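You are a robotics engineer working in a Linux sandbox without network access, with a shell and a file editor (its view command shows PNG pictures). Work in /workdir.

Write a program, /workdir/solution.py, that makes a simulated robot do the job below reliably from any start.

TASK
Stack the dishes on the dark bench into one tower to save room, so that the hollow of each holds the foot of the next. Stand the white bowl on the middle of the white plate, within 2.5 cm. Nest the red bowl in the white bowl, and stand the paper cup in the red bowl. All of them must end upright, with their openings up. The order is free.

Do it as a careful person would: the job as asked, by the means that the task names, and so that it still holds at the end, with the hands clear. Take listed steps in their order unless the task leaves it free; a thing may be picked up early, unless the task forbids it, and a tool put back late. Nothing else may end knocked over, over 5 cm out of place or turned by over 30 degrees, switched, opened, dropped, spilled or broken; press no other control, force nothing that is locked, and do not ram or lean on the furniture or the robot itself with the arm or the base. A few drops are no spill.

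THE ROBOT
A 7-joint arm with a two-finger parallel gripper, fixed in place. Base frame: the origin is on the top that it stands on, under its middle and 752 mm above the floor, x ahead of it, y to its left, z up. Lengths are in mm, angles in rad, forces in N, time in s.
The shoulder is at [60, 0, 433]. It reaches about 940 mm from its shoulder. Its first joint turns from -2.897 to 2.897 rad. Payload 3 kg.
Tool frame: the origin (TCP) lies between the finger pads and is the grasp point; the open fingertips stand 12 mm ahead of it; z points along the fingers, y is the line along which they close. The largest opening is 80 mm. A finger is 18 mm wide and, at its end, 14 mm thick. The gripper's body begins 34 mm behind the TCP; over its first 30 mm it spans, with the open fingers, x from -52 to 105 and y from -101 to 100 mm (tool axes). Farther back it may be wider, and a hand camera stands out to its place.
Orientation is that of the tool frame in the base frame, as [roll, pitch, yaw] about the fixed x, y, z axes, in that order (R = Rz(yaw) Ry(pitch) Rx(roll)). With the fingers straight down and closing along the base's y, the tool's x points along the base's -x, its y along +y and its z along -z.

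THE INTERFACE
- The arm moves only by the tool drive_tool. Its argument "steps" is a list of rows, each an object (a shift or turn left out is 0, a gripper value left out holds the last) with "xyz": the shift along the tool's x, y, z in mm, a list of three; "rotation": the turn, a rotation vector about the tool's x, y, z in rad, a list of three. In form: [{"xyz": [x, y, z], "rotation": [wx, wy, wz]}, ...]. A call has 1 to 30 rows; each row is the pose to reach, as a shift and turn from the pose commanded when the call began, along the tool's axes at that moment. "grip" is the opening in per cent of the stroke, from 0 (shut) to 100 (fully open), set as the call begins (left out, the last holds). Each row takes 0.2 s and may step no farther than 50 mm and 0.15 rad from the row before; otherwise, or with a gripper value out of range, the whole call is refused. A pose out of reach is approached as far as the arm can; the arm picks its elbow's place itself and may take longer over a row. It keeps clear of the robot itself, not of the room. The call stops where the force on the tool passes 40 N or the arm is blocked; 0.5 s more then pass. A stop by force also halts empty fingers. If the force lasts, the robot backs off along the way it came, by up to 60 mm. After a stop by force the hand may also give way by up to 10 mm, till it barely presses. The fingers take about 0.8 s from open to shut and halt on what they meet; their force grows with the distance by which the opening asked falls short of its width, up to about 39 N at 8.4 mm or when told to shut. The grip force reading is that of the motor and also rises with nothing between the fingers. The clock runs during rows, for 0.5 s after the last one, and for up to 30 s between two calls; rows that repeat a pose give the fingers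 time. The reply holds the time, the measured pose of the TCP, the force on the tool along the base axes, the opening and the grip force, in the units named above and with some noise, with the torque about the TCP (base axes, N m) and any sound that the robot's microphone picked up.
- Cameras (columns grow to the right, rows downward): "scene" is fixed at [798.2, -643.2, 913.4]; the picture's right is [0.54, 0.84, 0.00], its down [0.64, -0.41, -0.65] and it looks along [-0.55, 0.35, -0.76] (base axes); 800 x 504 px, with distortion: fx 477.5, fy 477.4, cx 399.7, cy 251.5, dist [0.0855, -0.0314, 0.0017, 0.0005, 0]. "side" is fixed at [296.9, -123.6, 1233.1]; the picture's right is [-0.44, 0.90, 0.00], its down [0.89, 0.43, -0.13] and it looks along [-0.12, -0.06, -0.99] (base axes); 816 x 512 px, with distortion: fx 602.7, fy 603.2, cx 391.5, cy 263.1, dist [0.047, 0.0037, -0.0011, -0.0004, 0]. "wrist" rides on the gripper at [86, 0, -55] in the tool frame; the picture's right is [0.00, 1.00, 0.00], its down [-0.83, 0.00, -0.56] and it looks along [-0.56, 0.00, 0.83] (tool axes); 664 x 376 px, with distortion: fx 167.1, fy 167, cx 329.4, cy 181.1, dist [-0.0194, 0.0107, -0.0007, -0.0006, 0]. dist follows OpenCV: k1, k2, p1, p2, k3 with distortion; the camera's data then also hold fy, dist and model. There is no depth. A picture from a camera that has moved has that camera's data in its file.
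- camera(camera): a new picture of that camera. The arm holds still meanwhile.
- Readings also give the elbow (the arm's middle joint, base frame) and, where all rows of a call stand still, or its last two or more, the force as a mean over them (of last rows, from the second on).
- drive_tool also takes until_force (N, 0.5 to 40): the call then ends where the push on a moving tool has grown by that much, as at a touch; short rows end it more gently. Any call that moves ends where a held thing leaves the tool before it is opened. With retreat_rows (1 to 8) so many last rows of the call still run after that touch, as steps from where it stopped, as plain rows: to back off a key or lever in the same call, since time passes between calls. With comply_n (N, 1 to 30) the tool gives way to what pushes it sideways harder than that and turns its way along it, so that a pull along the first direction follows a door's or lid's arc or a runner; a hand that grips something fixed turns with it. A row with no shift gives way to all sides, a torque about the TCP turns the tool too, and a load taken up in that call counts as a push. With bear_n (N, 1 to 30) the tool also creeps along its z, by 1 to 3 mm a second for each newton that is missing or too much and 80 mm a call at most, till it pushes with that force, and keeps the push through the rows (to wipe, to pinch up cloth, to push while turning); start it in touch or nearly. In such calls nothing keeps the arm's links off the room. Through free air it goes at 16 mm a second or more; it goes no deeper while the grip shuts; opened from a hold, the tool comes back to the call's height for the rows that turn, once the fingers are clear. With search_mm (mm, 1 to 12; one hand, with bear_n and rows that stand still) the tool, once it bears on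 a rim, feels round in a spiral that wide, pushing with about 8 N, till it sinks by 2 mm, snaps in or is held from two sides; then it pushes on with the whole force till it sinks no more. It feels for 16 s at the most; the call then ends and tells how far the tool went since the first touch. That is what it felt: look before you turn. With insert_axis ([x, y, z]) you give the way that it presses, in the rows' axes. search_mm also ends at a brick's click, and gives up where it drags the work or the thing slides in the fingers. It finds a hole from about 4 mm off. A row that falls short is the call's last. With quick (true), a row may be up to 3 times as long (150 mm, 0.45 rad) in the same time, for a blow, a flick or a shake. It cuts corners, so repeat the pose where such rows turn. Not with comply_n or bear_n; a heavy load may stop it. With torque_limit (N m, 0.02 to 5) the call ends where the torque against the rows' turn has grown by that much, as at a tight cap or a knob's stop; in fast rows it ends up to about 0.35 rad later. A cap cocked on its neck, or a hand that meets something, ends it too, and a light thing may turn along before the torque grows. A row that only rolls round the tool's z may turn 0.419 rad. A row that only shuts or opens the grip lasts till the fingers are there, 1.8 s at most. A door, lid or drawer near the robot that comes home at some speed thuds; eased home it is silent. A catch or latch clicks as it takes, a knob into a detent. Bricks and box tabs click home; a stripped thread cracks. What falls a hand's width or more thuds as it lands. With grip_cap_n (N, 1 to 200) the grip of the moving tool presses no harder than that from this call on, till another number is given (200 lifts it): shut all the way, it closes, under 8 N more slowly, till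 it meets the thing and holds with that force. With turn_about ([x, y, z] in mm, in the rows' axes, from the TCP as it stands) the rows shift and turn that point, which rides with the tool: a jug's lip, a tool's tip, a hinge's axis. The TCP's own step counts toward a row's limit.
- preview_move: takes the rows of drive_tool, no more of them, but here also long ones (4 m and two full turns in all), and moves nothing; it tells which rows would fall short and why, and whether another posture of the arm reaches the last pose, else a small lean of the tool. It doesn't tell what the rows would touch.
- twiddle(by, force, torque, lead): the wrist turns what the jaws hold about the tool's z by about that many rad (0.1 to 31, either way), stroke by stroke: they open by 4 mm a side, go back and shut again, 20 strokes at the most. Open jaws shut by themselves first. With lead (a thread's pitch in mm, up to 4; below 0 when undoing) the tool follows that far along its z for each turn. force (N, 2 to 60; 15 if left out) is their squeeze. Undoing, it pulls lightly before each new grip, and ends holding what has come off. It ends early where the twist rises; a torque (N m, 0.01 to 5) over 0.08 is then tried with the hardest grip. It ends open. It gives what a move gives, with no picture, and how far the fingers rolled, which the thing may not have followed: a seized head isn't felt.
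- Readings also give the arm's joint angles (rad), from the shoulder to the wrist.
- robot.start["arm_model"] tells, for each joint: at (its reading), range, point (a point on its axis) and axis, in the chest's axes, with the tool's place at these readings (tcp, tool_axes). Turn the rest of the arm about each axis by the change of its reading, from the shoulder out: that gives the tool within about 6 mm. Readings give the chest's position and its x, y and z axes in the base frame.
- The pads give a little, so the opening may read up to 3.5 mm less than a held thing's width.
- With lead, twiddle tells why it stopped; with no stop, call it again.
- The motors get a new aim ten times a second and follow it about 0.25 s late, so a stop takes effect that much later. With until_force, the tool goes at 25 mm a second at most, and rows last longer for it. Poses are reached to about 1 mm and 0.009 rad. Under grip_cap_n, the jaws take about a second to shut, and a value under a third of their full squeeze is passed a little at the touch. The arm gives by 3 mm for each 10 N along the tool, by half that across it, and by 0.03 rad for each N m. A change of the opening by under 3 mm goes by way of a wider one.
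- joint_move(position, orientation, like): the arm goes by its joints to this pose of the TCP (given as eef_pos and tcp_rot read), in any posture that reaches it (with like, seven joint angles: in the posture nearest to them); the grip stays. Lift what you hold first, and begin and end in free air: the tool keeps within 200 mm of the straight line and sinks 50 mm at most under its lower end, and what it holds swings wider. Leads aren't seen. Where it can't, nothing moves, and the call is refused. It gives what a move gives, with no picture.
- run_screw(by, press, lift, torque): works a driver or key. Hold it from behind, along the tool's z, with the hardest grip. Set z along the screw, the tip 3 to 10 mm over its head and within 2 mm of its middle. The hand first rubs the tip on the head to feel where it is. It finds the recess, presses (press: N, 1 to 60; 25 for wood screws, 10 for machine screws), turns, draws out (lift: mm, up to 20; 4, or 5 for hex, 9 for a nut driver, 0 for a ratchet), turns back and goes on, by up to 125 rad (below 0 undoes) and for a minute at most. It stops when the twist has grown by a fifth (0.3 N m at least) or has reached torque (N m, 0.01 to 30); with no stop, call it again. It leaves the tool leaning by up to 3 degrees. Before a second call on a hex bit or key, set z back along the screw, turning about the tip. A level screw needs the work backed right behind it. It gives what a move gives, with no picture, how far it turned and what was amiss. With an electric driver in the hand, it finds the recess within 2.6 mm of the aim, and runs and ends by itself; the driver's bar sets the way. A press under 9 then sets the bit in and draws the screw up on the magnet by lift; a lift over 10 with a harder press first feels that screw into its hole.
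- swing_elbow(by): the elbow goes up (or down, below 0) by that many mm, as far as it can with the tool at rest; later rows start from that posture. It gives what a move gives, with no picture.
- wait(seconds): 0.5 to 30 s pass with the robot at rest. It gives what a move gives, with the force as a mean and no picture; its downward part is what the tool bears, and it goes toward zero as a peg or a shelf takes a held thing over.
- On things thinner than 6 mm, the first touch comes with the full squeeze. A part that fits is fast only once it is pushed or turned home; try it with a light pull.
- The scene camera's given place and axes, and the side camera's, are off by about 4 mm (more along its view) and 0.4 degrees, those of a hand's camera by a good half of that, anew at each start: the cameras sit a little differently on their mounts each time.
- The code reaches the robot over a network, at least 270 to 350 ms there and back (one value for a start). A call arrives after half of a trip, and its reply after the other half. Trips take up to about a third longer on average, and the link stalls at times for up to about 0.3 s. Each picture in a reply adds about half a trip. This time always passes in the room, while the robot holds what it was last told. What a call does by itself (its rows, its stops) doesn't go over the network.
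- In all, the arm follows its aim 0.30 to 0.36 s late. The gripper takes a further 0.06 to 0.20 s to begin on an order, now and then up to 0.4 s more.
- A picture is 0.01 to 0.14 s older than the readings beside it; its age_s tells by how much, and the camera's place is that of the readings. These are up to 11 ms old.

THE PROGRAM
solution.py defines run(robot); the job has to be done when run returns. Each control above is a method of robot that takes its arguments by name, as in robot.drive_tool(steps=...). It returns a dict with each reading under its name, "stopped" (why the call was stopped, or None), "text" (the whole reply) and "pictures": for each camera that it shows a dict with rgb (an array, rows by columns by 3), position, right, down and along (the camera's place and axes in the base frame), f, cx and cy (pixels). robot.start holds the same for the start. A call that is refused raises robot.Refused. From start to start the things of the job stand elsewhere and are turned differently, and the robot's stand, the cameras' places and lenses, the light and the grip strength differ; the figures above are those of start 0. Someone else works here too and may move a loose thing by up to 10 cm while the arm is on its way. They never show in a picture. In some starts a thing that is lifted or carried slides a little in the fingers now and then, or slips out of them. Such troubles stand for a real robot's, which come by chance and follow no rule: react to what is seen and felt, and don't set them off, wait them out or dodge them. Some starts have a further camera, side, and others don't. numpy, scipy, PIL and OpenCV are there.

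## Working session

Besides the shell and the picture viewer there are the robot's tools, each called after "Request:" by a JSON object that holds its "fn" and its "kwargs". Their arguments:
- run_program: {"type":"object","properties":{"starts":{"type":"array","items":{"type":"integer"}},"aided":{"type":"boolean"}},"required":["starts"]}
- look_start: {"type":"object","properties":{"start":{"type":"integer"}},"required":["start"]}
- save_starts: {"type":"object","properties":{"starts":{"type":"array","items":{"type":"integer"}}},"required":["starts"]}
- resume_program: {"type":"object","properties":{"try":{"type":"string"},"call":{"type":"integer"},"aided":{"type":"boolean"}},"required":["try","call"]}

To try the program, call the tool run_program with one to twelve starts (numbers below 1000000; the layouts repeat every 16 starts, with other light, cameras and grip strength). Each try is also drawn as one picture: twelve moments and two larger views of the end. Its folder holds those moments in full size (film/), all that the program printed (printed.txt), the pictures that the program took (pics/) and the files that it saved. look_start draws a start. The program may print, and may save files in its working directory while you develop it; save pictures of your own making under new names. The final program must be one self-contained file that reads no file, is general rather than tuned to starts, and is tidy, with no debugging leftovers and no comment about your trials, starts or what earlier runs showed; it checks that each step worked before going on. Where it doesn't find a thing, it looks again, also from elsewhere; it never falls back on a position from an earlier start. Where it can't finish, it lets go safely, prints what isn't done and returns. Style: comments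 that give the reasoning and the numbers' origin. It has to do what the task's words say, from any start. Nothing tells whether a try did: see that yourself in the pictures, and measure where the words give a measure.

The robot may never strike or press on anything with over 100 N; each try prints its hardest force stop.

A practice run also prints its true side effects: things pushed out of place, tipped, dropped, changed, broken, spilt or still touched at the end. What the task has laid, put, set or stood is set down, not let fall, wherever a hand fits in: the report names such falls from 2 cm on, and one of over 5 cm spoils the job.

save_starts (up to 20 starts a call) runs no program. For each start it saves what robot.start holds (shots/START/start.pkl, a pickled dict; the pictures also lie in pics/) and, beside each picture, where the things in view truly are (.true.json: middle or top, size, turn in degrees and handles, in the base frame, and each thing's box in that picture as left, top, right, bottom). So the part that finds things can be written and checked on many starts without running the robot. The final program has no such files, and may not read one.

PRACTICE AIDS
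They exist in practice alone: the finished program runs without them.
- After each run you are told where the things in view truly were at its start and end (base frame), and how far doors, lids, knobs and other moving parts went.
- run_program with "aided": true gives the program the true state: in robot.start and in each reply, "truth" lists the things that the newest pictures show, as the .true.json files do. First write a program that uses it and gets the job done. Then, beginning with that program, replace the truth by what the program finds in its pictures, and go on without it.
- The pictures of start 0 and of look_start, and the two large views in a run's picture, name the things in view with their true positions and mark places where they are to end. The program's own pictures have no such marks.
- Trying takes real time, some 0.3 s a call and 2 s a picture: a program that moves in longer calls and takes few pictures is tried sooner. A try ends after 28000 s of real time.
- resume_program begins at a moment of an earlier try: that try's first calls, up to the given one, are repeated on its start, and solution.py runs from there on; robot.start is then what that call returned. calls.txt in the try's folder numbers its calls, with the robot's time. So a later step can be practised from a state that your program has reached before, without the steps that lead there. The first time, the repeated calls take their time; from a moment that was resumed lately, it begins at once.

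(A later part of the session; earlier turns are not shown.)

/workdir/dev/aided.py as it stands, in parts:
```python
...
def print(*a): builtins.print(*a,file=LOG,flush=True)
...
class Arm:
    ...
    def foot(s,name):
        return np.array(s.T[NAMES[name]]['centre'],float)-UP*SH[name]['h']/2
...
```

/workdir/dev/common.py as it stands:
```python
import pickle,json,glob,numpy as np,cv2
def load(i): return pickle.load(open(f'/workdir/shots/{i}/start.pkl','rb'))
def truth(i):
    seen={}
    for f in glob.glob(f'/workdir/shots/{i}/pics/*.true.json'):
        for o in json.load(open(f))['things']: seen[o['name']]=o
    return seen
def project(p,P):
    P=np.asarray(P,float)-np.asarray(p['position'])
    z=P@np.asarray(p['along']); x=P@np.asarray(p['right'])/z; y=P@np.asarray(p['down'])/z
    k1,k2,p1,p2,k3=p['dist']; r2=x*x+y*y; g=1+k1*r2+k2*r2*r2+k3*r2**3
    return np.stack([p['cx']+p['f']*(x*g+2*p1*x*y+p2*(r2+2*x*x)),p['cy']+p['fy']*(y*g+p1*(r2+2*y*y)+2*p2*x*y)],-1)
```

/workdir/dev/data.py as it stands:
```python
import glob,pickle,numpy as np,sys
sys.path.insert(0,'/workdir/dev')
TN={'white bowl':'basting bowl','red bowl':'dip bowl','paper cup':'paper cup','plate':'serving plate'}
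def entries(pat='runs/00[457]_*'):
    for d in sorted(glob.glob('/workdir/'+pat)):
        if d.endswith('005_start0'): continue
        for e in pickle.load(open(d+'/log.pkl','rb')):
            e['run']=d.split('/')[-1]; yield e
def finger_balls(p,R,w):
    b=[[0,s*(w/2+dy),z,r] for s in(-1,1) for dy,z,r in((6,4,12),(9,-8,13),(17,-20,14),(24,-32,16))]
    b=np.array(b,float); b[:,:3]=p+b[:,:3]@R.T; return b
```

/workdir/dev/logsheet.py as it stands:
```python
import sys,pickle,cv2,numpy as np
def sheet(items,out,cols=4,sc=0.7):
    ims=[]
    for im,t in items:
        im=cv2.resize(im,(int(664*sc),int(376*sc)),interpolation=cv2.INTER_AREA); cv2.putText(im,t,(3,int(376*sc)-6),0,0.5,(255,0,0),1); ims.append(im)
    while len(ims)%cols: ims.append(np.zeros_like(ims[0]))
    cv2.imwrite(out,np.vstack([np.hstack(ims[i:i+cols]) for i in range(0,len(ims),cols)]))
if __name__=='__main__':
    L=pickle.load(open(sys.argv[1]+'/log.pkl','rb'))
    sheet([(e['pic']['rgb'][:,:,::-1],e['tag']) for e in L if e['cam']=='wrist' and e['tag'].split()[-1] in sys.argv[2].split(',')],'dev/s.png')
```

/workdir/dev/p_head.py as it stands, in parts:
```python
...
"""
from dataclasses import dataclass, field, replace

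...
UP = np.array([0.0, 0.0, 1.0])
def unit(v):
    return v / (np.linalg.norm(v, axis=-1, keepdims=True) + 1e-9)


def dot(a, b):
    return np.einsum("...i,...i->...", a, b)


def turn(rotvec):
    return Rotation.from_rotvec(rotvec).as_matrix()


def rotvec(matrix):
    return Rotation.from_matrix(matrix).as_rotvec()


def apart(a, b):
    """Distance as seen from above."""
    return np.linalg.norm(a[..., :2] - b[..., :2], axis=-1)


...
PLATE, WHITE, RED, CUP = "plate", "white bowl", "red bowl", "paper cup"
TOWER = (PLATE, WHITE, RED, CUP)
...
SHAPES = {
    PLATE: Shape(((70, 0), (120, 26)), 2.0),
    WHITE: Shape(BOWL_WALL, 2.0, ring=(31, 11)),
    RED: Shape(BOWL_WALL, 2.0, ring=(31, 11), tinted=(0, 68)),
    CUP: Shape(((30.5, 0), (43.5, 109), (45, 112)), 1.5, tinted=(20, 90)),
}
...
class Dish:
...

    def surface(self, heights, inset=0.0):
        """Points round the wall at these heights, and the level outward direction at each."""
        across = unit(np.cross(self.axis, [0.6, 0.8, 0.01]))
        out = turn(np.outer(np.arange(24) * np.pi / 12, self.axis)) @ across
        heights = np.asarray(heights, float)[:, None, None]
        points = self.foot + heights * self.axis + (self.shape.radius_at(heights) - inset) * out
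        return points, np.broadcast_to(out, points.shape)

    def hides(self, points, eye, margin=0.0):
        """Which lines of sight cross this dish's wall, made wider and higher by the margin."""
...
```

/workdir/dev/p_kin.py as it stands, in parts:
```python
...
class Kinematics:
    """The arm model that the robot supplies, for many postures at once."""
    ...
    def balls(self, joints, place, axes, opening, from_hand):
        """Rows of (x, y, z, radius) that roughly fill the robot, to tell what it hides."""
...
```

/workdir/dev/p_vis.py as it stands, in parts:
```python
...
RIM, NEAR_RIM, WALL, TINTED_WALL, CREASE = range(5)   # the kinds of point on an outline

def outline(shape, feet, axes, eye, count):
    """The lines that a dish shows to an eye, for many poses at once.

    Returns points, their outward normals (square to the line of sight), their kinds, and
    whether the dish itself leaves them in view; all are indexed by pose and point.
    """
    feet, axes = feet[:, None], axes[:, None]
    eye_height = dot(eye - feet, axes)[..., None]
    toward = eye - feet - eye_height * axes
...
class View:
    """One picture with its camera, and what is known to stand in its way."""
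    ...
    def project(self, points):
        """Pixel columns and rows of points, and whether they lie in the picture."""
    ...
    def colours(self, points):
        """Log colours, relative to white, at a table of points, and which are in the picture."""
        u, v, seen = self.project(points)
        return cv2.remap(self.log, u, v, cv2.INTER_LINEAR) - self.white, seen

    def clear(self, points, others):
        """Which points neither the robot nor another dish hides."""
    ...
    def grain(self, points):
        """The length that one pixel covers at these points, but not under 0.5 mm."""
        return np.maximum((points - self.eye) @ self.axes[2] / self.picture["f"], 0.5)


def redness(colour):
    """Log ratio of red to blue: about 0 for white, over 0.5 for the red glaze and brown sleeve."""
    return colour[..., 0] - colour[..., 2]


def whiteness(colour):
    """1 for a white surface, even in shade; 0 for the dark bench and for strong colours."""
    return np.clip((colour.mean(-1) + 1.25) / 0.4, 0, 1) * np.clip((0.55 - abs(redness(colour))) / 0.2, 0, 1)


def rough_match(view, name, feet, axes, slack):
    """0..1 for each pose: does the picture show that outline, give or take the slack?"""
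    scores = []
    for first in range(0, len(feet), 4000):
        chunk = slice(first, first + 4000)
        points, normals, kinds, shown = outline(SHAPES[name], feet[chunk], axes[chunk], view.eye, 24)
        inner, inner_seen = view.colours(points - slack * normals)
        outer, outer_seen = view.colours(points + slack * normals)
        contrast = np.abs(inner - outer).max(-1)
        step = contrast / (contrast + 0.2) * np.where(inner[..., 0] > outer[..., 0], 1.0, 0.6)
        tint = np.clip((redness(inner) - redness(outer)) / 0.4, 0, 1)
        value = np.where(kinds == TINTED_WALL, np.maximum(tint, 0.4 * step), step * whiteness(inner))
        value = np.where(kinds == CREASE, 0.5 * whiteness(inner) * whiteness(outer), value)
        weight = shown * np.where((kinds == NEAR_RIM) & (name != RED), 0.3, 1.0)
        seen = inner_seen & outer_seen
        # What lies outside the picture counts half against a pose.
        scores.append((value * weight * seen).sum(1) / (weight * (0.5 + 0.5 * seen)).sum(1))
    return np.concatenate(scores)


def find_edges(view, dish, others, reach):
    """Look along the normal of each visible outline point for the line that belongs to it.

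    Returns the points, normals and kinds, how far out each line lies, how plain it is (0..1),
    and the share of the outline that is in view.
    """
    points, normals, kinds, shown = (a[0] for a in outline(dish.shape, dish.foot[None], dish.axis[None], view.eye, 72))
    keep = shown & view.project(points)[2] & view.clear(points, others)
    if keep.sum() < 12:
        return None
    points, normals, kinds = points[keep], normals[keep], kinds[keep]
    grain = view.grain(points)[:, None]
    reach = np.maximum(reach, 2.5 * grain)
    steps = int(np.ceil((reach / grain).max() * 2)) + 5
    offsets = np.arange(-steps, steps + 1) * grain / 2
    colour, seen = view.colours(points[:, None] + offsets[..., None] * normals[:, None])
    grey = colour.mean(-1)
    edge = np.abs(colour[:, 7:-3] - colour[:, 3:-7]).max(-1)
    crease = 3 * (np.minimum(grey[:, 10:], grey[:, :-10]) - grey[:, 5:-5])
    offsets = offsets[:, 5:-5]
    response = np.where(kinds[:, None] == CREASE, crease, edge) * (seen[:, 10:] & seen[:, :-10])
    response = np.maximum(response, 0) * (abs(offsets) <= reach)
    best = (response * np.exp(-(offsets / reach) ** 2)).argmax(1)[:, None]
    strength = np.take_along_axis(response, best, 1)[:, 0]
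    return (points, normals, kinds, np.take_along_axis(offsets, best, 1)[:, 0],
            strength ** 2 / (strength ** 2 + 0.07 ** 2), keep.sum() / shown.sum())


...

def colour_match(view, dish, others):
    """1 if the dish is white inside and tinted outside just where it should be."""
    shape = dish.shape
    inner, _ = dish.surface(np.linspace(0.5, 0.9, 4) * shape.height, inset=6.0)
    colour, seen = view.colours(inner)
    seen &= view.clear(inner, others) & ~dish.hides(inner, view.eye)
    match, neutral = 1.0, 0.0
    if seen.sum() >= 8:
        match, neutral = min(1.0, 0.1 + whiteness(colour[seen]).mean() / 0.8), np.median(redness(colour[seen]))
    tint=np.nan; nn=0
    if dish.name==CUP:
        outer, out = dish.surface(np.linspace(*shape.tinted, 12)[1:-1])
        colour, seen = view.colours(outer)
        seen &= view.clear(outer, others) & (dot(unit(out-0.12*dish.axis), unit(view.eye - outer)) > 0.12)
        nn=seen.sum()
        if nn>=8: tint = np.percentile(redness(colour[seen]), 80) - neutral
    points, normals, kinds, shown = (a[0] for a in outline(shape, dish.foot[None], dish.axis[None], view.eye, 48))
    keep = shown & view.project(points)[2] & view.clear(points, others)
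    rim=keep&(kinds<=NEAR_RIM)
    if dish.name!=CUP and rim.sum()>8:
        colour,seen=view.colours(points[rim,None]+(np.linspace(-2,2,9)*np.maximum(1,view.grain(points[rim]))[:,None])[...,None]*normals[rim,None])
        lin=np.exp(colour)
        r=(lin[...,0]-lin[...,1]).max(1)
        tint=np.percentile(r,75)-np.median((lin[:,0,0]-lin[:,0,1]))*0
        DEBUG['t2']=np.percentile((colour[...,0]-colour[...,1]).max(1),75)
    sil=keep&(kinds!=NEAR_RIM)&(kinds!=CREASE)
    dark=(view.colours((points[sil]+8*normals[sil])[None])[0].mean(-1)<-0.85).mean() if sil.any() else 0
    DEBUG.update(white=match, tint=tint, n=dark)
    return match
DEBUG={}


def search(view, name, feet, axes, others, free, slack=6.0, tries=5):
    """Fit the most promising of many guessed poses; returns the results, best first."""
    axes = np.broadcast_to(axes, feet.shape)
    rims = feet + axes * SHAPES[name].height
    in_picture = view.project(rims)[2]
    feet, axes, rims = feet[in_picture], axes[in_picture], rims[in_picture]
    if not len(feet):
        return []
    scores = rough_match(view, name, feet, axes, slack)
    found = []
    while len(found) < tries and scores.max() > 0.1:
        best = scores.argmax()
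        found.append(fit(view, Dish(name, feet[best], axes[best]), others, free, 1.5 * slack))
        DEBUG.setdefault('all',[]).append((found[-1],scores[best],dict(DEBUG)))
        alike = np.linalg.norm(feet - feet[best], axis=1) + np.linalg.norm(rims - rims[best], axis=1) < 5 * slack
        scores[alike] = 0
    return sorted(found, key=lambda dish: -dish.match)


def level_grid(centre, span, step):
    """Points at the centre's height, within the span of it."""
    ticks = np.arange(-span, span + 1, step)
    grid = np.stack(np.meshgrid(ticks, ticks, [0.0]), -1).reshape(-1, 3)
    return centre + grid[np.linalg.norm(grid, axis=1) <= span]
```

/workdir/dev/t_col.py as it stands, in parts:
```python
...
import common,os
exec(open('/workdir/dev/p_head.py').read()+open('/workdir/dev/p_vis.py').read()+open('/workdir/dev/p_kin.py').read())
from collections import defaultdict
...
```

```bash
cd /workdir; python dev/logsheet.py runs/007_start4 hover,pre,over,placed; cut -c1-200 runs/007_start4/log.txt | head -60
```

```text
 0.0 [464.4, 139.9, 292.6] F [0.1, -1.3, 0.1] T [-0.01, -0.01, -0.02] w 80.0 0.0 [0.28, -0.12, 0.05, 2.62, 0.01, 0.65, 0.32]  []
PLAN white [ 0.01 -1.   -0.4  -0.4   0.    0.  ]
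transit 4.9 [-35.5, 550.4, 153.9] F [-0.2, 0.2, 0.1] T [0.01, 0.0, 0.02] w 47.8 0.0 [1.24, 0.67, 0.58, 1.98, -0.78, 0.93, 1.17]  []
posture 7.0 [-35.6, 550.5, 154.0] F [-0.2, -1.1, -1.5] T [0.01, -0.03, -0.02] w 47.8 0.1 [1.77, 0.57, 0.03, 2.01, -0.37, 0.78, 0.91]  []
  PIC white hover {'white': ([59.0, 511.0, 34.0], 0), 'red': ([625.0, -49.0, 34.0], 0), 'cup': ([390.0, -177.0, 56.0], 0), 'plate': ([336.0, 195.0, 13.0], 0)}
pre 10.1 [-19.4, 544.3, 97.6] F [0.0, 0.5, 0.0] T [0.03, -0.01, 0.03] w 47.8 0.1 [1.76, 0.68, -0.0, 2.02, -0.42, 0.65, 0.95]  []
  PIC white pre {'white': ([59.0, 511.0, 34.0], 0), 'red': ([625.0, -49.0, 34.0], 0), 'cup': ([390.0, -177.0, 56.0], 0), 'plate': ([336.0, 195.0, 13.0], 0)}
down 13.8 [-5.1, 538.1, 49.7] F [-0.6, -0.3, 0.5] T [-0.03, 0.0, -0.01] w 47.8 0.1 [1.75, 0.78, -0.03, 2.0, -0.45, 0.56, 0.97]  []
grip 15.5 [-5.0, 538.0, 50.0] F [0.47, -0.33, 0.15] T [0.08, -0.03, -0.1] w 10.0 33.7 [1.76, 0.78, -0.03, 2.0, -0.45, 0.56, 0.97]  []
carry 19.6 [322.5, 264.9, 111.1] F [0.0, -0.8, -3.4] T [0.22, 0.08, -0.02] w 10.0 33.6 [1.25, 0.4, -0.38, 2.63, -0.3, 0.34, 0.96]  []
  PIC white over {'white': ([338.0, 197.0, 95.0], 0), 'red': ([625.0, -49.0, 34.0], 0), 'cup': ([390.0, -177.0, 56.0], 0), 'plate': ([336.0, 195.0, 13.0], 0)}
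inhand off [ 0.5  0.5 -0.1]
align 22.1 [320.7, 263.6, 112.0] F [0.5, -0.5, -3.5] T [0.21, 0.05, -0.01] w 10.0 33.8 [1.24, 0.39, -0.37, 2.63, -0.28, 0.35, 0.95]  []
lower 23.7 [320.6, 263.0, 70.7] F [1.2, 0.4, -3.1] T [0.21, 0.04, -0.01] w 10.0 34.2 [1.22, 0.54, -0.33, 2.59, -0.26, 0.24, 0.96]  []
set 25.8 [320.3, 263.2, 55.7] F [-0.2, -0.4, -1.6] T [0.2, 0.06, 0.03] w 10.0 33.9 [1.21, 0.59, -0.32, 2.57, -0.26, 0.21, 0.97] stopped in row 6: the force on the tool changed by as much as was aske [
   set dz [-0.3  0.3  0.7]
  PIC white set {'white': ([336.0, 195.0, 39.0], 0), 'red': ([625.0, -49.0, 34.0], 0), 'cup': ([390.0, -177.0, 56.0], 0), 'plate': ([336.0, 195.0, 13.0], 0)}
grip 27.8 [320.4, 263.3, 55.8] F [0.32, 0.24, -0.63] T [0.03, -0.01, 0.01] w 24.0 0.0 [1.21, 0.59, -0.32, 2.57, -0.26, 0.21, 0.97]  []
back 29.8 [317.1, 276.3, 99.3] F [-0.8, -0.6, 0.5] T [-0.01, 0.0, 0.0] w 24.0 0.0 [1.24, 0.44, -0.34, 2.6, -0.27, 0.33, 0.97]  []
back 31.1 [316.2, 277.4, 149.2] F [0.3, 0.8, 0.5] T [0.0, 0.04, 0.02] w 47.9 0.0 [1.27, 0.26, -0.38, 2.64, -0.31, 0.46, 0.97]  []
  PIC white placed {'white': ([336.0, 195.0, 39.0], 0), 'red': ([625.0, -49.0, 34.0], 0), 'cup': ([390.0, -177.0, 56.0], 0), 'plate': ([336.0, 195.0, 13.0], 0)}
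PLAN red [ 0.  -1.  -0.6 -0.6  0.   0. ]
up 34.5 [316.2, 276.4, 198.1] F [0.9, -0.1, -0.2] T [-0.02, 0.03, 0.02] w 47.9 0.0 [1.28, 0.09, -0.39, 2.66, -0.35, 0.61, 0.98]  []
transit 38.3 [692.2, 31.2, 159.5] F [0.5, -0.5, 0.1] T [0.0, 0.03, 0.04] w 47.9 0.0 [0.54, 0.82, -0.51, 1.68, 0.2, 0.95, 0.69]  []
posture 40.4 [692.4, 30.9, 159.5] F [-0.3, -0.2, 0.7] T [0.0, 0.0, 0.04] w 47.9 0.1 [0.11, 0.74, -0.01, 1.67, -0.25, 0.96, 0.95]  []
  PIC red hover {'white': ([336.0, 195.0, 39.0], 0), 'red': ([625.0, -49.0, 34.0], 0), 'cup': ([390.0, -177.0, 56.0], 0), 'plate': ([336.0, 195.0, 13.0], 0)}
pre 43.8 [678.4, 17.2, 103.1] F [0.4, -0.5, -0.3] T [-0.01, -0.01, -0.03] w 47.9 0.1 [0.1, 0.82, -0.03, 1.71, -0.26, 0.84, 0.96]  []
  PIC red pre {'white': ([336.0, 195.0, 39.0], 0), 'red': ([625.0, -49.0, 34.0], 0), 'cup': ([390.0, -177.0, 56.0], 0), 'plate': ([336.0, 195.0, 13.0], 0)}
down 47.4 [670.3, 6.1, 53.6] F [-0.3, -0.4, 0.0] T [-0.02, 0.01, 0.02] w 47.9 0.1 [0.09, 0.91, -0.04, 1.7, -0.27, 0.76, 0.96]  []
grip 49.2 [670.2, 5.9, 53.4] F [-0.29, -0.07, 0.03] T [-0.07, -0.1, -0.05] w 9.9 33.8 [0.09, 0.91, -0.04, 1.7, -0.26, 0.76, 0.97]  []
carry 53.7 [334.0, 266.0, 161.0] F [0.3, -0.7, -2.7] T [0.23, 0.0, 0.01] w 9.9 34.1 [0.57, 0.23, 0.22, 2.61, -0.48, 0.58, 1.21]  []
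  PIC red over {'white': ([336.0, 195.0, 39.0], 0), 'red': ([337.0, 195.0, 141.0], 1), 'cup': ([390.0, -177.0, 56.0], 0), 'plate': ([336.0, 195.0, 13.0], 0)}
inhand off [ 2. -0.  0.]
align 56.1 [332.9, 265.7, 160.9] F [0.4, -0.4, -2.4] T [0.24, 0.03, -0.03] w 9.9 34.3 [0.58, 0.23, 0.22, 2.6, -0.49, 0.59, 1.22]  []
lower 58.0 [332.8, 266.4, 99.6] F [-0.6, -0.3, -4.0] T [0.27, 0.03, -0.04] w 9.9 34.2 [0.63, 0.43, 0.13, 2.54, -0.64, 0.47, 1.36]  []
set 60.1 [333.3, 266.4, 87.0] F [-1.2, 0.3, -2.0] T [0.23, 0.04, -0.02] w 9.9 33.9 [0.65, 0.47, 0.11, 2.52, -0.67, 0.45, 1.39] stopped in row 5: the force on the tool changed by as much as was aske []
   set dz [0.4 0.4 3. ]
  PIC red set {'white': ([335.0, 195.0, 39.0], 0), 'red': ([336.0, 195.0, 68.0], 0), 'cup': ([390.0, -177.0, 56.0], 0), 'plate': ([336.0, 195.0, 13.0], 0)}
grip 62.3 [333.0, 265.4, 86.9] F [0.15, -0.03, -0.55] T [0.01, 0.02, -0.01] w 24.1 0.1 [0.65, 0.47, 0.11, 2.52, -0.68, 0.44, 1.39]  []
back 63.8 [333.7, 279.2, 130.4] F [-0.1, -0.4, 0.0] T [0.01, -0.01, 0.01] w 24.1 0.0 [0.61, 0.35, 0.19, 2.54, -0.56, 0.55, 1.3]  []
back 65.8 [333.7, 279.6, 180.2] F [0.7, 0.0, 0.0] T [-0.01, 0.02, 0.01] w 47.8 0.0 [0.57, 0.19, 0.26, 2.58, -0.42, 0.65, 1.18]  []
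  PIC red placed {'white': ([335.0, 195.0, 39.0], 0), 'red': ([336.0, 195.0, 64.0], 0), 'cup': ([390.0, -177.0, 56.0], 0), 'plate': ([336.0, 195.0, 13.0], 0)}
PLAN cup [ 0.2  -1.   -1.4  -1.4   0.    0.13]
up 69.0 [333.7, 278.7, 199.4] F [0.4, 0.2, -0.2] T [-0.02, 0.01, -0.01] w 47.8 0.0 [0.56, 0.13, 0.27, 2.59, -0.37, 0.69, 1.14]  []
transit 74.5 [441.1, -194.5, 201.4] F [0.9, 0.3, 0.1] T [0.0, 0.02, 0.0] w 47.8 0.0 [-0.11, 0.17, -0.34, 2.55, 0.07, 0.56, 1.38]  []
  PIC cup hover {'white': ([335.0, 195.0, 39.0], 0), 'red': ([336.0, 195.0, 64.0], 0), 'cup': ([390.0, -177.0, 56.0], 0), 'plate': ([336.0, 195.0, 13.0], 0)}
pre 77.8 [435.7, -192.1, 142.8] F [-0.2, 0.0, 0.4] T [0.0, 0.01, 0.02] w 47.8 0.1 [-0.15, 0.34, -0.27, 2.54, 0.19, 0.41, 1.29]  []
  PIC cup pre {'white': ([335.0, 195.0, 39.0], 0), 'red': ([336.0, 195.0, 64.0], 0), 'cup': ([390.0, -177.0, 56.0], 0), 'plate': ([336.0, 195.0, 13.0], 0)}
down 81.5 [426.2, -188.8, 92.1] F [-0.4, 0.3, -0.3] T [0.05, 0.01, 0.03] w 47.8 0.0 [-0.23, 0.48, -0.18, 2.52, 0.29, 0.29, 1.22]  []
grip 83.3 [426.1, -188.6, 92.2] F [-0.2, -0.13, 0.24] T [0.02, 0.01, 0.02] w 4.4 34.8 [-0.23, 0.48, -0.18, 2.52, 0.29, 0.29, 1.22]  []
carry 87.7 [364.4, 223.0, 223.2] F [0.2, -0.3, -0.3] T [-0.03, 0.01, -0.04] w 4.4 33.8 [0.51, -0.02, 0.13, 2.71, -0.04, 0.58, 1.46]  []
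  PIC cup over {'white': ([335.0, 195.0, 39.0], 0), 'red': ([336.0, 195.0, 64.0], 0), 'cup': ([337.0, 194.0, 187.0], 1), 'plate': ([336.0, 195.0, 13.0], 0)}
inhand off [ 1.3 -0.5 -0.2]
align 90.1 [363.8, 223.3, 222.9] F [0.8, 0.3, -0.4] T [0.02, 0.0, -0.01] w 4.4 34.2 [0.51, -0.02, 0.13, 2.71, -0.02, 0.58, 1.44]  []
lower 91.9 [363.5, 226.5, 144.5] F [-0.9, 0.2, -0.7] T [0.01, -0.01, 0.0] w 4.4 33.8 [0.53, 0.25, 0.09, 2.68, -0.14, 0.34, 1.53]  []
set 94.0 [362.8, 224.5, 130.1] F [-1.0, 0.6, -0.3] T [-0.01, -0.01, -0.02] w 4.4 34.2 [0.54, 0.3, 0.07, 2.68, -0.15, 0.3, 1.55] stopped in row 6: the force on the tool changed by as much as was aske [
   set dz [-0.5  0.4  0.1]
  PIC cup set {'white': ([335.0, 195.0, 39.0], 0), 'red': ([336.0, 195.0, 64.0], 0), 'cup': ([335.0, 196.0, 94.0], 1), 'plate': ([336.0, 195.0, 13.0], 0)}
grip 96.2 [362.8, 224.5, 130.1] F [0.05, -0.03, -0.11] T [-0.05, 0.03, 0.03] w 24.2 0.1 [0.54, 0.3, 0.08, 2.68, -0.15, 0.3, 1.55]  []
back 97.8 [365.9, 227.9, 175.6] F [-0.6, -0.6, 0.0] T [-0.01, -0.03, 0.0] w 24.2 0.0 [0.52, 0.14, 0.12, 2.69, -0.09, 0.43, 1.5]  []
```

View /workdir/dev/s.png

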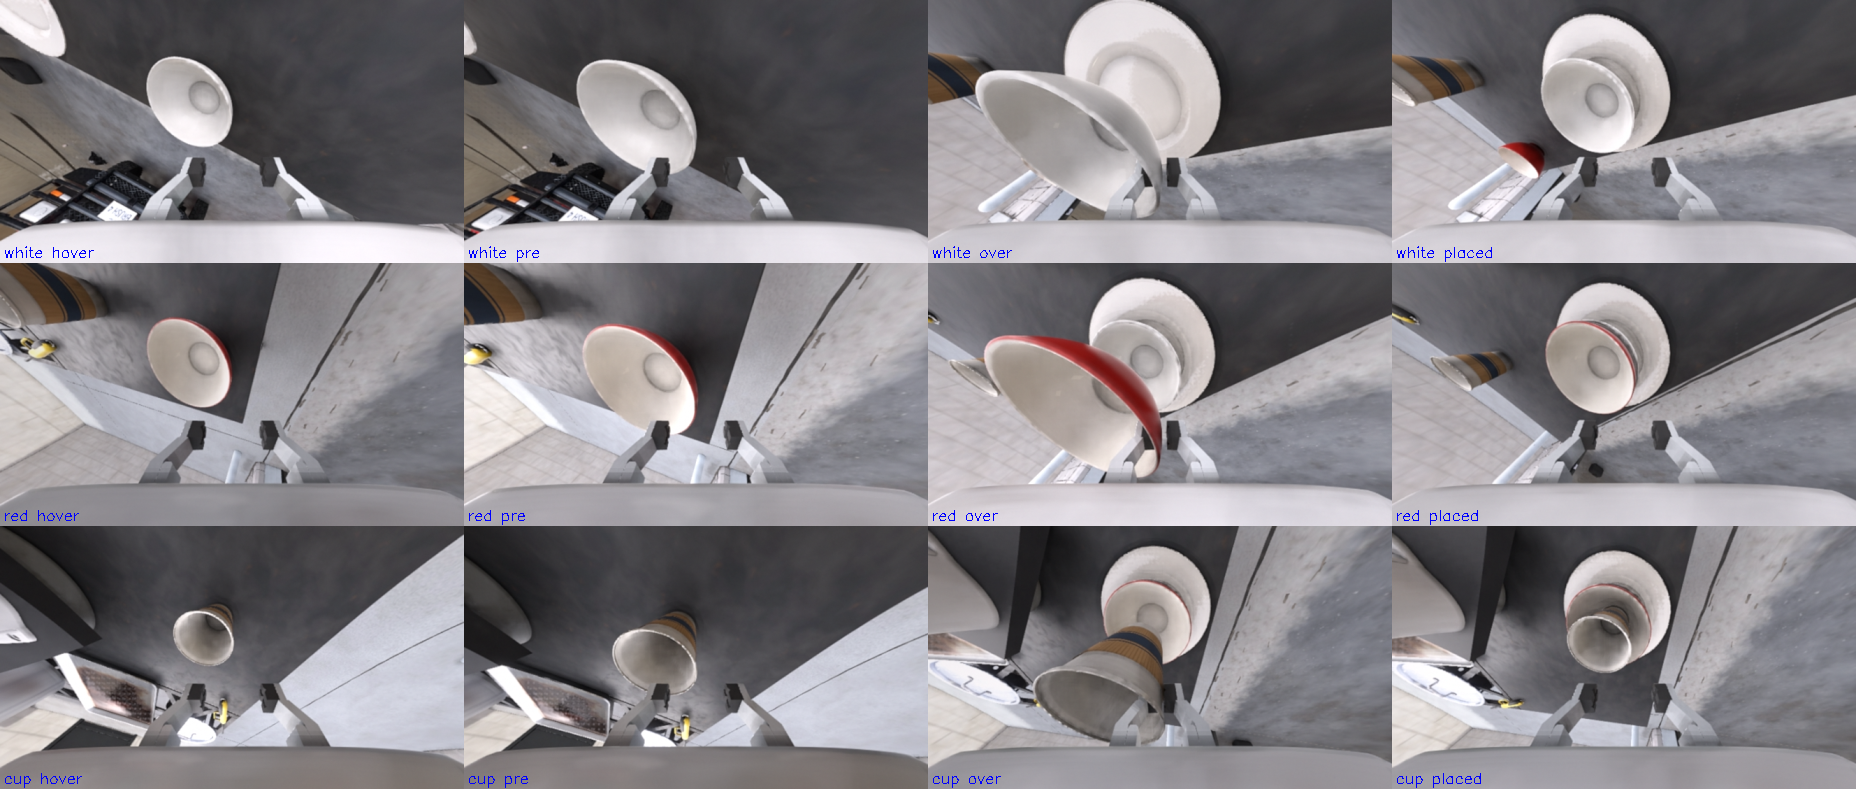

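```bash
cd /workdir/dev; python - <<'EOF'
s=open('p_vis.py').read()
a=s.index('def colour_match'); b=s.index('def search')
new='''def colour_match(view, dish, others):
    """1 if the dish is white inside, and tinted just where it should be."""
    shape = dish.shape
    inner, _ = dish.surface(np.linspace(0.5, 0.9, 4) * shape.height, inset=6.0)
    colour, seen = view.colours(inner)
    seen &= view.clear(inner, others) & ~dish.hides(inner, view.eye)
    white, neutral = 1.0, 0.0
    if seen.sum() >= 8:
        white, neutral = min(1.0, 0.1 + whiteness(colour[seen]).mean() / 0.8), np.median(redness(colour[seen]))

    right_tint = 0.9   # where the tint can't be seen
    if dish.name == PLATE:
        right_tint = 1.0
    elif dish.name == CUP:
        outer, out = dish.surface(np.linspace(*shape.tinted, 12)[1:-1])
        colour, seen = view.colours(outer)
        seen &= view.clear(outer, others) & (dot(out, unit(view.eye - outer)) > 0.2)
        if seen.sum() >= 8:
            right_tint = np.interp(np.percentile(redness(colour[seen]), 80) - neutral, [0.05, 0.15], [0.5, 1])
    else:
        # From above, a thin red line on the rim is all that tells the two bowls apart.
        points, normals, kinds, shown = dish.outline(view.eye, 48)
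        rim = shown & (kinds <= NEAR_RIM) & view.project(points)[2] & view.clear(points, others)
        if rim.sum() >= 8:
            across = np.linspace(-2, 2, 9) * np.maximum(view.grain(points[rim]), 1)[:, None]
            colour, _ = view.colours(points[rim, None] + across[..., None] * normals[rim, None])
            red_over_green = np.percentile((colour[..., 0] - colour[..., 1]).max(1), 75)
            right_tint = np.interp(red_over_green, [0.08, 0.16], [0.3, 1] if dish.name == RED else [1, 0.3])
    return white * right_tint


def dark_around(view, dish):
    """The share of the dish's surroundings that is as dark as the bench."""
    points, normals, kinds, shown = dish.outline(view.eye, 48)
    points = points + 8 * normals
    colour, seen = view.colours(points[None])
    outside = shown & seen[0] & view.clear(points, []) & (kinds != NEAR_RIM) & (kinds != CREASE)
    return (colour[0, outside].mean(-1) < -0.85).sum() / max(outside.sum(), 1)


'''
s=s[:a]+new+s[b:]
s=s.replace("        DEBUG.setdefault('all',[]).append((found[-1],scores[best],dict(DEBUG)))\n","")
s=s.replace("points, normals, kinds, shown = (a[0] for a in outline(dish.shape, dish.foot[None], dish.axis[None], view.eye, 72))","points, normals, kinds, shown = dish.outline(view.eye, 72)")
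s=s.replace("def outline(shape","def outlines(shape").replace("= outline(SHAPES","= outlines(SHAPES")
open('p_vis.py','w').write(s)
s=open('p_head.py').read()
s=s.replace("    def surface(self","    def outline(self, eye, count):\n        return [part[0] for part in outlines(self.shape, self.foot[None], self.axis[None], eye, count)]\n\n    def surface(self")
open('p_head.py','w').write(s)
EOF
cat > t_glob.py <<'EOF'
from data import *
import common,os,time
exec(open('/workdir/dev/p_head.py').read()+open('/workdir/dev/p_vis.py').read()+open('/workdir/dev/p_kin.py').read())
def one(i):
    s=common.load(i);t=common.truth(i);K=Kinematics(s);out=[]
    R=Rotation.from_euler('xyz',s['tcp_rot']).as_matrix()
    for cam in('scene','side','wrist'):
        v=View(s['pictures'][cam],K.balls(np.array(s['joint angles']),np.array(s['eef_pos']),R,80,cam=='wrist'),cam=='wrist')
        G=level_grid(np.array([60.,0,0]),1020,8); G=G[G[:,0]>-250]
        for n in TOWER:
            for d in search(v,n,G,UP,[],False):
                who=[k for k in TOWER if apart(np.array(t[TN[k]]['centre']),d.foot)<30]
                out.append((i,cam,n,who[0] if who else None,d.foot,d.match,dark_around(v,d),d.foot[:2]-t[TN[n]]['centre'][:2]))
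    return out
if __name__=='__main__':
    from multiprocessing import Pool
    ids=sorted(int(x) for x in os.listdir('/workdir/shots'))
    cv2.setNumThreads(1)
    with Pool(2) as p: out=sum(p.map(one,ids),[])
    pickle.dump(out,open('glob.pkl','wb'))
EOF
cat > a_glob.py <<'EOF'
import pickle,numpy as np
out=pickle.load(open('glob.pkl','rb'))
ids=sorted({o[0] for o in out})
for label,f in(('match',lambda o:o[5]),('dark',lambda o:o[5]*np.interp(o[6],[0.2,0.8],[0.6,1]))):
  print(label)
  for cam in('scene','side','wrist'):
    for n in('plate','white bowl','red bowl','paper cup'):
        T=[max([f(o) for o in out if o[:4]==(i,cam,n,n)]+[0]) for i in ids]
        F=[max([f(o) for o in out if o[:3]==(i,cam,n) and o[3]!=n]+[0]) for i in ids]
        print(cam,n,'true',np.sort(T)[[0,1,2,3,5,9,18]].round(2),'false',np.sort(F)[[-1,-2,-3,-5,-18]].round(2))
EOF
time OMP_NUM_THREADS=1 python t_glob.py; python a_glob.py; python -c "
import common;s=common.load(0);print(s['arm_model']['range'], list(s))"
```

```text
match
scene plate true [0.85 0.91 0.96 0.96 0.97 0.98 0.99] false [0.64 0.61 0.58 0.56 0.46]
scene white bowl true [0.   0.67 0.8  0.82 0.82 0.84 0.89] false [0.58 0.56 0.54 0.51 0.29]
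scene red bowl true [0.77 0.82 0.86 0.87 0.88 0.89 0.93] false [0.48 0.36 0.35 0.29 0.28]
scene paper cup true [0.81 0.84 0.86 0.86 0.86 0.88 0.9 ] false [0.6  0.6  0.57 0.55 0.32]
side plate true [0.47 0.53 0.64 0.78 0.87 0.93 0.99] false [0.64 0.61 0.6  0.55 0.42]
side white bowl true [0.24 0.62 0.68 0.73 0.78 0.9  0.94] false [0.73 0.73 0.66 0.64 0.55]
side red bowl true [0.   0.68 0.76 0.82 0.86 0.91 0.95] false [0.3  0.3  0.29 0.29 0.28]
side paper cup true [0.   0.   0.   0.63 0.72 0.82 0.87] false [0.7  0.63 0.63 0.55 0.41]
wrist plate true [0.   0.   0.   0.   0.89 0.97 0.98] false [0.73 0.66 0.65 0.64 0.45]
wrist white bowl true [0.   0.   0.   0.   0.   0.   0.81] false [0.48 0.47 0.46 0.44 0.33]
wrist red bowl true [0.   0.   0.   0.   0.   0.74 0.84] false [0.52 0.32 0.3  0.29 0.25]
wrist paper cup true [0.   0.   0.   0.   0.   0.   0.77] false [0.5  0.48 0.48 0.45 0.34]
dark
scene plate true [0.85 0.87 0.91 0.96 0.96 0.97 0.99] false [0.59 0.58 0.56 0.5  0.4 ]
scene white bowl true [0.   0.67 0.78 0.8  0.82 0.84 0.88] false [0.56 0.51 0.49 0.41 0.29]
scene red bowl true [0.68 0.68 0.72 0.73 0.8  0.87 0.92] false [0.34 0.29 0.29 0.28 0.27]
scene paper cup true [0.53 0.53 0.58 0.59 0.73 0.86 0.9 ] false [0.51 0.45 0.42 0.4  0.27]
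side plate true [0.43 0.46 0.53 0.78 0.87 0.93 0.99] false [0.56 0.54 0.52 0.48 0.37]
side white bowl true [0.21 0.62 0.68 0.72 0.78 0.9  0.94] false [0.73 0.62 0.61 0.57 0.45]
side red bowl true [0.   0.68 0.72 0.73 0.76 0.83 0.92] false [0.3  0.29 0.29 0.29 0.28]
side paper cup true [0.   0.   0.   0.63 0.72 0.82 0.87] false [0.7  0.63 0.61 0.49 0.35]
wrist plate true [0.   0.   0.   0.   0.77 0.94 0.97] false [0.65 0.63 0.59 0.57 0.36]
wrist white bowl true [0.   0.   0.   0.   0.   0.   0.75] false [0.38 0.33 0.33 0.3  0.25]
wrist red bowl true [0.   0.   0.   0.   0.   0.56 0.71] false [0.35 0.29 0.29 0.28 0.23]
wrist paper cup true [0.   0.   0.   0.   0.   0.   0.67] false [0.48 0.38 0.36 0.36 0.28]
[[-2.86234, 2.86234], [-1.72788, 1.72788], [-2.86234, 2.86234], [0.10472, 3.03687], [-2.86234, 2.86234], [-0.57596, 3.12414], [-3.64774, 2.07694]] ['stopped', 'text', 'clock', 'eef_pos', 'tcp_rot', 'wrist_force', 'wrist_torque', 'width', 'grasp_force', 'joint angles', 'elbow', 'chest position', 'chest axes', 'pictures', 'arm_model']
real	4m56.359s
user	6m33.987s
sys	0m13.763s
```

```bash
cd /workdir/dev; python - <<'EOF'
s=open('p_vis.py').read()
a=s.index('def dark_around'); b=s.index('def search')
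open('p_vis.py','w').write(s[:a]+s[b:])
EOF
cat > p_kin.py <<'EOF'


# ---------------------------------------------------------------------------- the arm

COLUMN = np.array([60.0, 0.0, 0.0])   # under the shoulder: the first joint turns about this point


def bearing(points):
    return np.arctan2(points[..., 1] - COLUMN[1], points[..., 0] - COLUMN[0])


def downward(headings):
    """Tool axes with the fingers straight down and the camera looking along each heading."""
    return turn(np.multiply.outer(headings, UP)) @ np.diag([-1.0, 1.0, -1.0])


def righting(direction):
    """The shortest turn that brings a direction to point up."""
    return turn(unit(np.cross(direction, UP)) * np.arccos(np.clip(direction[..., 2:], -1, 1)))


def swing_and_lean(place, axes):
    """A tool's orientation as its heading beyond the arm's bearing, and a lean after that.

    The last joint stands at about minus the swing, so the swing is wrapped round the middle
    of that joint's range (-0.8), and two swings are joined by a turn that the wrist can make.
    """
    level = righting(-axes[..., 2]) @ axes
    swing = np.arctan2(-level[..., 1, 0], -level[..., 0, 0]) - bearing(place)
    return (swing - 0.8 + np.pi) % (2 * np.pi) + 0.8 - np.pi, rotvec(np.swapaxes(level, -1, -2) @ axes)


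class Kinematics:
    """The arm model that the robot supplies, for many postures at once."""

    def __init__(self, start):
        model, chest = start["arm_model"], np.array(start["chest position"])
        self.at, self.range = np.array(model["at"]), np.array(model["range"])
        self.points, self.axes = model["point"] + chest, unit(np.array(model["axis"]))
        self.tcp, self.tool = model["tcp"] + chest, turn(rotvec(np.transpose(model["tool_axes"])))
        self.range[3, 0] = 0.47   # at this angle the elbow is straight

    def forward(self, joints):
        """The tool's place and axes, and each joint's point and axis."""
        spin, shift = np.tile(np.eye(3), (len(joints), 1, 1)), np.zeros((len(joints), 3))
        points, axes = [], []
        for j in range(7):
            points.append(spin @ self.points[j] + shift)
            axes.append(spin @ self.axes[j])
            step = turn(axes[-1] * (joints[:, [j]] - self.at[j]))
            spin, shift = step @ spin, dot(step, (shift - points[-1])[:, None]) + points[-1]
        return spin @ self.tcp + shift, spin @ self.tool, np.stack(points, 1), np.stack(axes, 1)

    def solve(self, places, axes):
        """Elbow-up postures for tool poses, and their strain: 0 if reached well within all limits."""
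        joints = np.tile([0, 0.5, 0, 2.0, 0, 0.6, 0], (len(places), 1))
        joints[:, 0], joints[:, 6] = bearing(places), -swing_and_lean(places, axes)[0]
        for _ in range(25):   # damped least squares, with 300 mm weighed as one radian
            place, tool, points, hinges = self.forward(joints)
            miss = np.hstack([(places - place) / 300, rotvec(axes @ np.swapaxes(tool, 1, 2))])
            slopes = np.concatenate([np.cross(hinges, place[:, None] - points) / 300, hinges], 2)
            slopes[:, 2] = 0   # the third joint stays put, which keeps the elbow up
            change = (slopes @ np.linalg.solve(np.swapaxes(slopes, 1, 2) @ slopes + 1e-3 * np.eye(6), miss[..., None]))[..., 0]
            joints += change / np.maximum(1, abs(change).max(1, keepdims=True) / 0.4)
            joints[:, 3] = np.maximum(joints[:, 3], 0.5)
        spare = np.minimum(joints - self.range[:, 0], self.range[:, 1] - joints)
        return joints, 3 * (np.maximum(1 - spare / 0.4, 0) ** 2).sum(1) + 300 * np.linalg.norm(miss, axis=1)

    def balls(self, joints, place, axes, opening, from_hand):
        """Rows of (x, y, z, radius) that roughly fill the robot, to tell what it hides."""
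        hand = [(0, side * (opening / 2 + y), z, radius) for side in (-1, 1)
                for y, z, radius in ((6, 4, 12), (9, -8, 13), (17, -20, 14), (24, -32, 16))]
        if not from_hand:
            hand += [(0, y, -65, 40) for y in (-70, -25, 25, 70)] + [(85, 0, -55, 25)]
        balls = np.array(hand, float)
        balls[:, :3] = place + balls[:, :3] @ axes.T
        if from_hand:
            return balls
        points = self.forward(joints[None])[2][0]
        chain = [points[0] * [1, 1, 0.3], points[0], points[2], points[3], points[4], points[6] - 107 * axes[:, 2], points[6]]
        links = np.vstack([np.linspace(a, b, 8) for a, b in zip(chain, chain[1:])])
        return np.vstack([balls, np.column_stack([links, np.full(len(links), 58.0)])])


def route(start, end, keep_out):
    """Points along the straight way, bent outward where it would come near the robot's column."""
    share = np.linspace(0, 1, 500)[:, None]
    path = start + share * (end - start)
    (from_angle, to_angle), (from_radius, to_radius) = bearing(np.array([start, end])), apart(np.array([start, end]), COLUMN)
    angles, radii = bearing(path), apart(path, COLUMN)
    if abs(to_angle - from_angle) > 2.6:   # the straight way leads through or behind the column
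        angles = from_angle + share[:, 0] * (to_angle - from_angle)
        radii = np.maximum(from_radius - 300 * abs(angles - from_angle), to_radius - 300 * abs(angles - to_angle))
    # An end that lies inside the keep-out circle is left on a spiral.
    spiral = np.minimum(from_radius + 200 * abs(angles - from_angle), to_radius + 200 * abs(angles - to_angle))
    radii = np.maximum(radii, np.minimum(keep_out, spiral))
    path[:, :2] = COLUMN[:2] + radii[:, None] * np.column_stack([np.cos(angles), np.sin(angles)])
    return path


class Arm:
    """The robot's controls and readings, in the base frame."""

    def __init__(self, robot):
        self.robot = robot
        self.kinematics = Kinematics(robot.start)
        self.cameras = list(robot.start["pictures"])
        self.note(robot.start)

    def note(self, reply):
        self.place, self.joints = np.array(reply["eef_pos"], float), np.array(reply["joint angles"])
        self.axes = Rotation.from_euler("xyz", reply["tcp_rot"]).as_matrix()
        self.opening, self.stopped = reply["width"], reply["stopped"]

    def view(self, camera):
        picture, on_hand = self.robot.camera(camera=camera)["pictures"][camera], camera == "wrist"
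        return View(picture, self.kinematics.balls(self.joints, self.place, self.axes, self.opening, on_hand), on_hand)

    def follow(self, places, axes, **options):
        """Drive through these poses, one a row, until something stops the arm."""
        for first in range(0, len(places), 30):
            rows = [{"xyz": ((place - self.place) @ self.axes).tolist(), "rotation": rotvec(self.axes.T @ tool).tolist()}
                    for place, tool in zip(places[first:first + 30], axes[first:first + 30])]
            self.note(self.robot.drive_tool(steps=rows, **options))
            if self.stopped:
                break

    def line(self, place, axes=None, step=30.0, **options):
        spin = np.zeros(3) if axes is None else rotvec(self.axes.T @ axes)
        count = np.ceil(max(1, np.linalg.norm(place - self.place) / step, np.linalg.norm(spin) / 0.1))
        share = np.arange(1, count + 1)[:, None] / count
        self.follow(self.place + share * (place - self.place), self.axes @ turn(share * spin), **options)

    def grip(self, percent):
        self.line(self.place, grip=percent)

    def sweep(self, path, axes, rider, step, **options):
        """Lead a point that rides with the tool up to a path, along it and to its last point.

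        On the path the hand turns to the given axes, by the way that the wrist's range allows.
        """
        swing, lean = swing_and_lean(np.array([path[0], path[-1]]), np.array([self.axes, axes]))
        length = np.cumsum(np.r_[0, apart(path[1:], path[:-1])] + 1e-3)
        share = np.r_[np.zeros(100), length / length[-1], np.ones(100)]
        path = np.vstack([np.linspace(self.place + self.axes @ rider, path[0], 100), path[:-1],
                          np.linspace(path[-2], path[-1], 101)])
        tools = downward(bearing(path) + swing[0] + share * (swing[1] - swing[0])) @ turn(lean[0] + np.outer(share, lean[1] - lean[0]))
        places = path - tools @ rider
        # Rows of at most one step and 0.1 rad, shorter at both ends so that nothing is jerked.
        rows = np.maximum(np.linalg.norm(np.diff(places, axis=0), axis=1) / step,
                          np.linalg.norm(rotvec(np.swapaxes(tools[:-1], 1, 2) @ tools[1:]), axis=1) / 0.1)
        rows = np.cumsum(np.r_[0, rows])
        count = np.arange(int(rows[-1]) + 3) + 1
        progress = np.cumsum(np.minimum(np.minimum(count, count[::-1]), 3))
        chosen = np.interp(progress / progress[-1] * rows[-1], rows, np.arange(len(rows))).round().astype(int)
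        self.follow(places[chosen], tools[chosen], **options)

    def raise_elbow(self):
        """Straight moves let the elbow drift sideways, where it would limit the next ones."""
        if abs(self.joints[2]) > 0.4:
            like = self.kinematics.solve(self.place[None], self.axes[None])[0][0]
            with suppress(self.robot.Refused):   # the present posture then has to do
                self.note(self.robot.joint_move(position=self.place.tolist(), like=like.tolist(),
                                                orientation=Rotation.from_matrix(self.axes).as_euler("xyz").tolist()))
EOF
sed -i 's/^from dataclasses import/from contextlib import suppress\nfrom dataclasses import/' p_head.py
grep -n "left the tool" -r ../runs/*/log.txt | cut -c1-260
```

```text
../runs/005_start4/log.txt:65:carry 96.5 [428.2, -190.5, 212.8] F [0.3, 0.9, 0.3] T [0.02, -0.02, -0.02] w 0.0 26.3 [-0.12, 0.1, -0.34, 2.6, 0.02, 0.57, 1.41] stopped in row 1: the held thing left the tool; the commanded pose is  []
```

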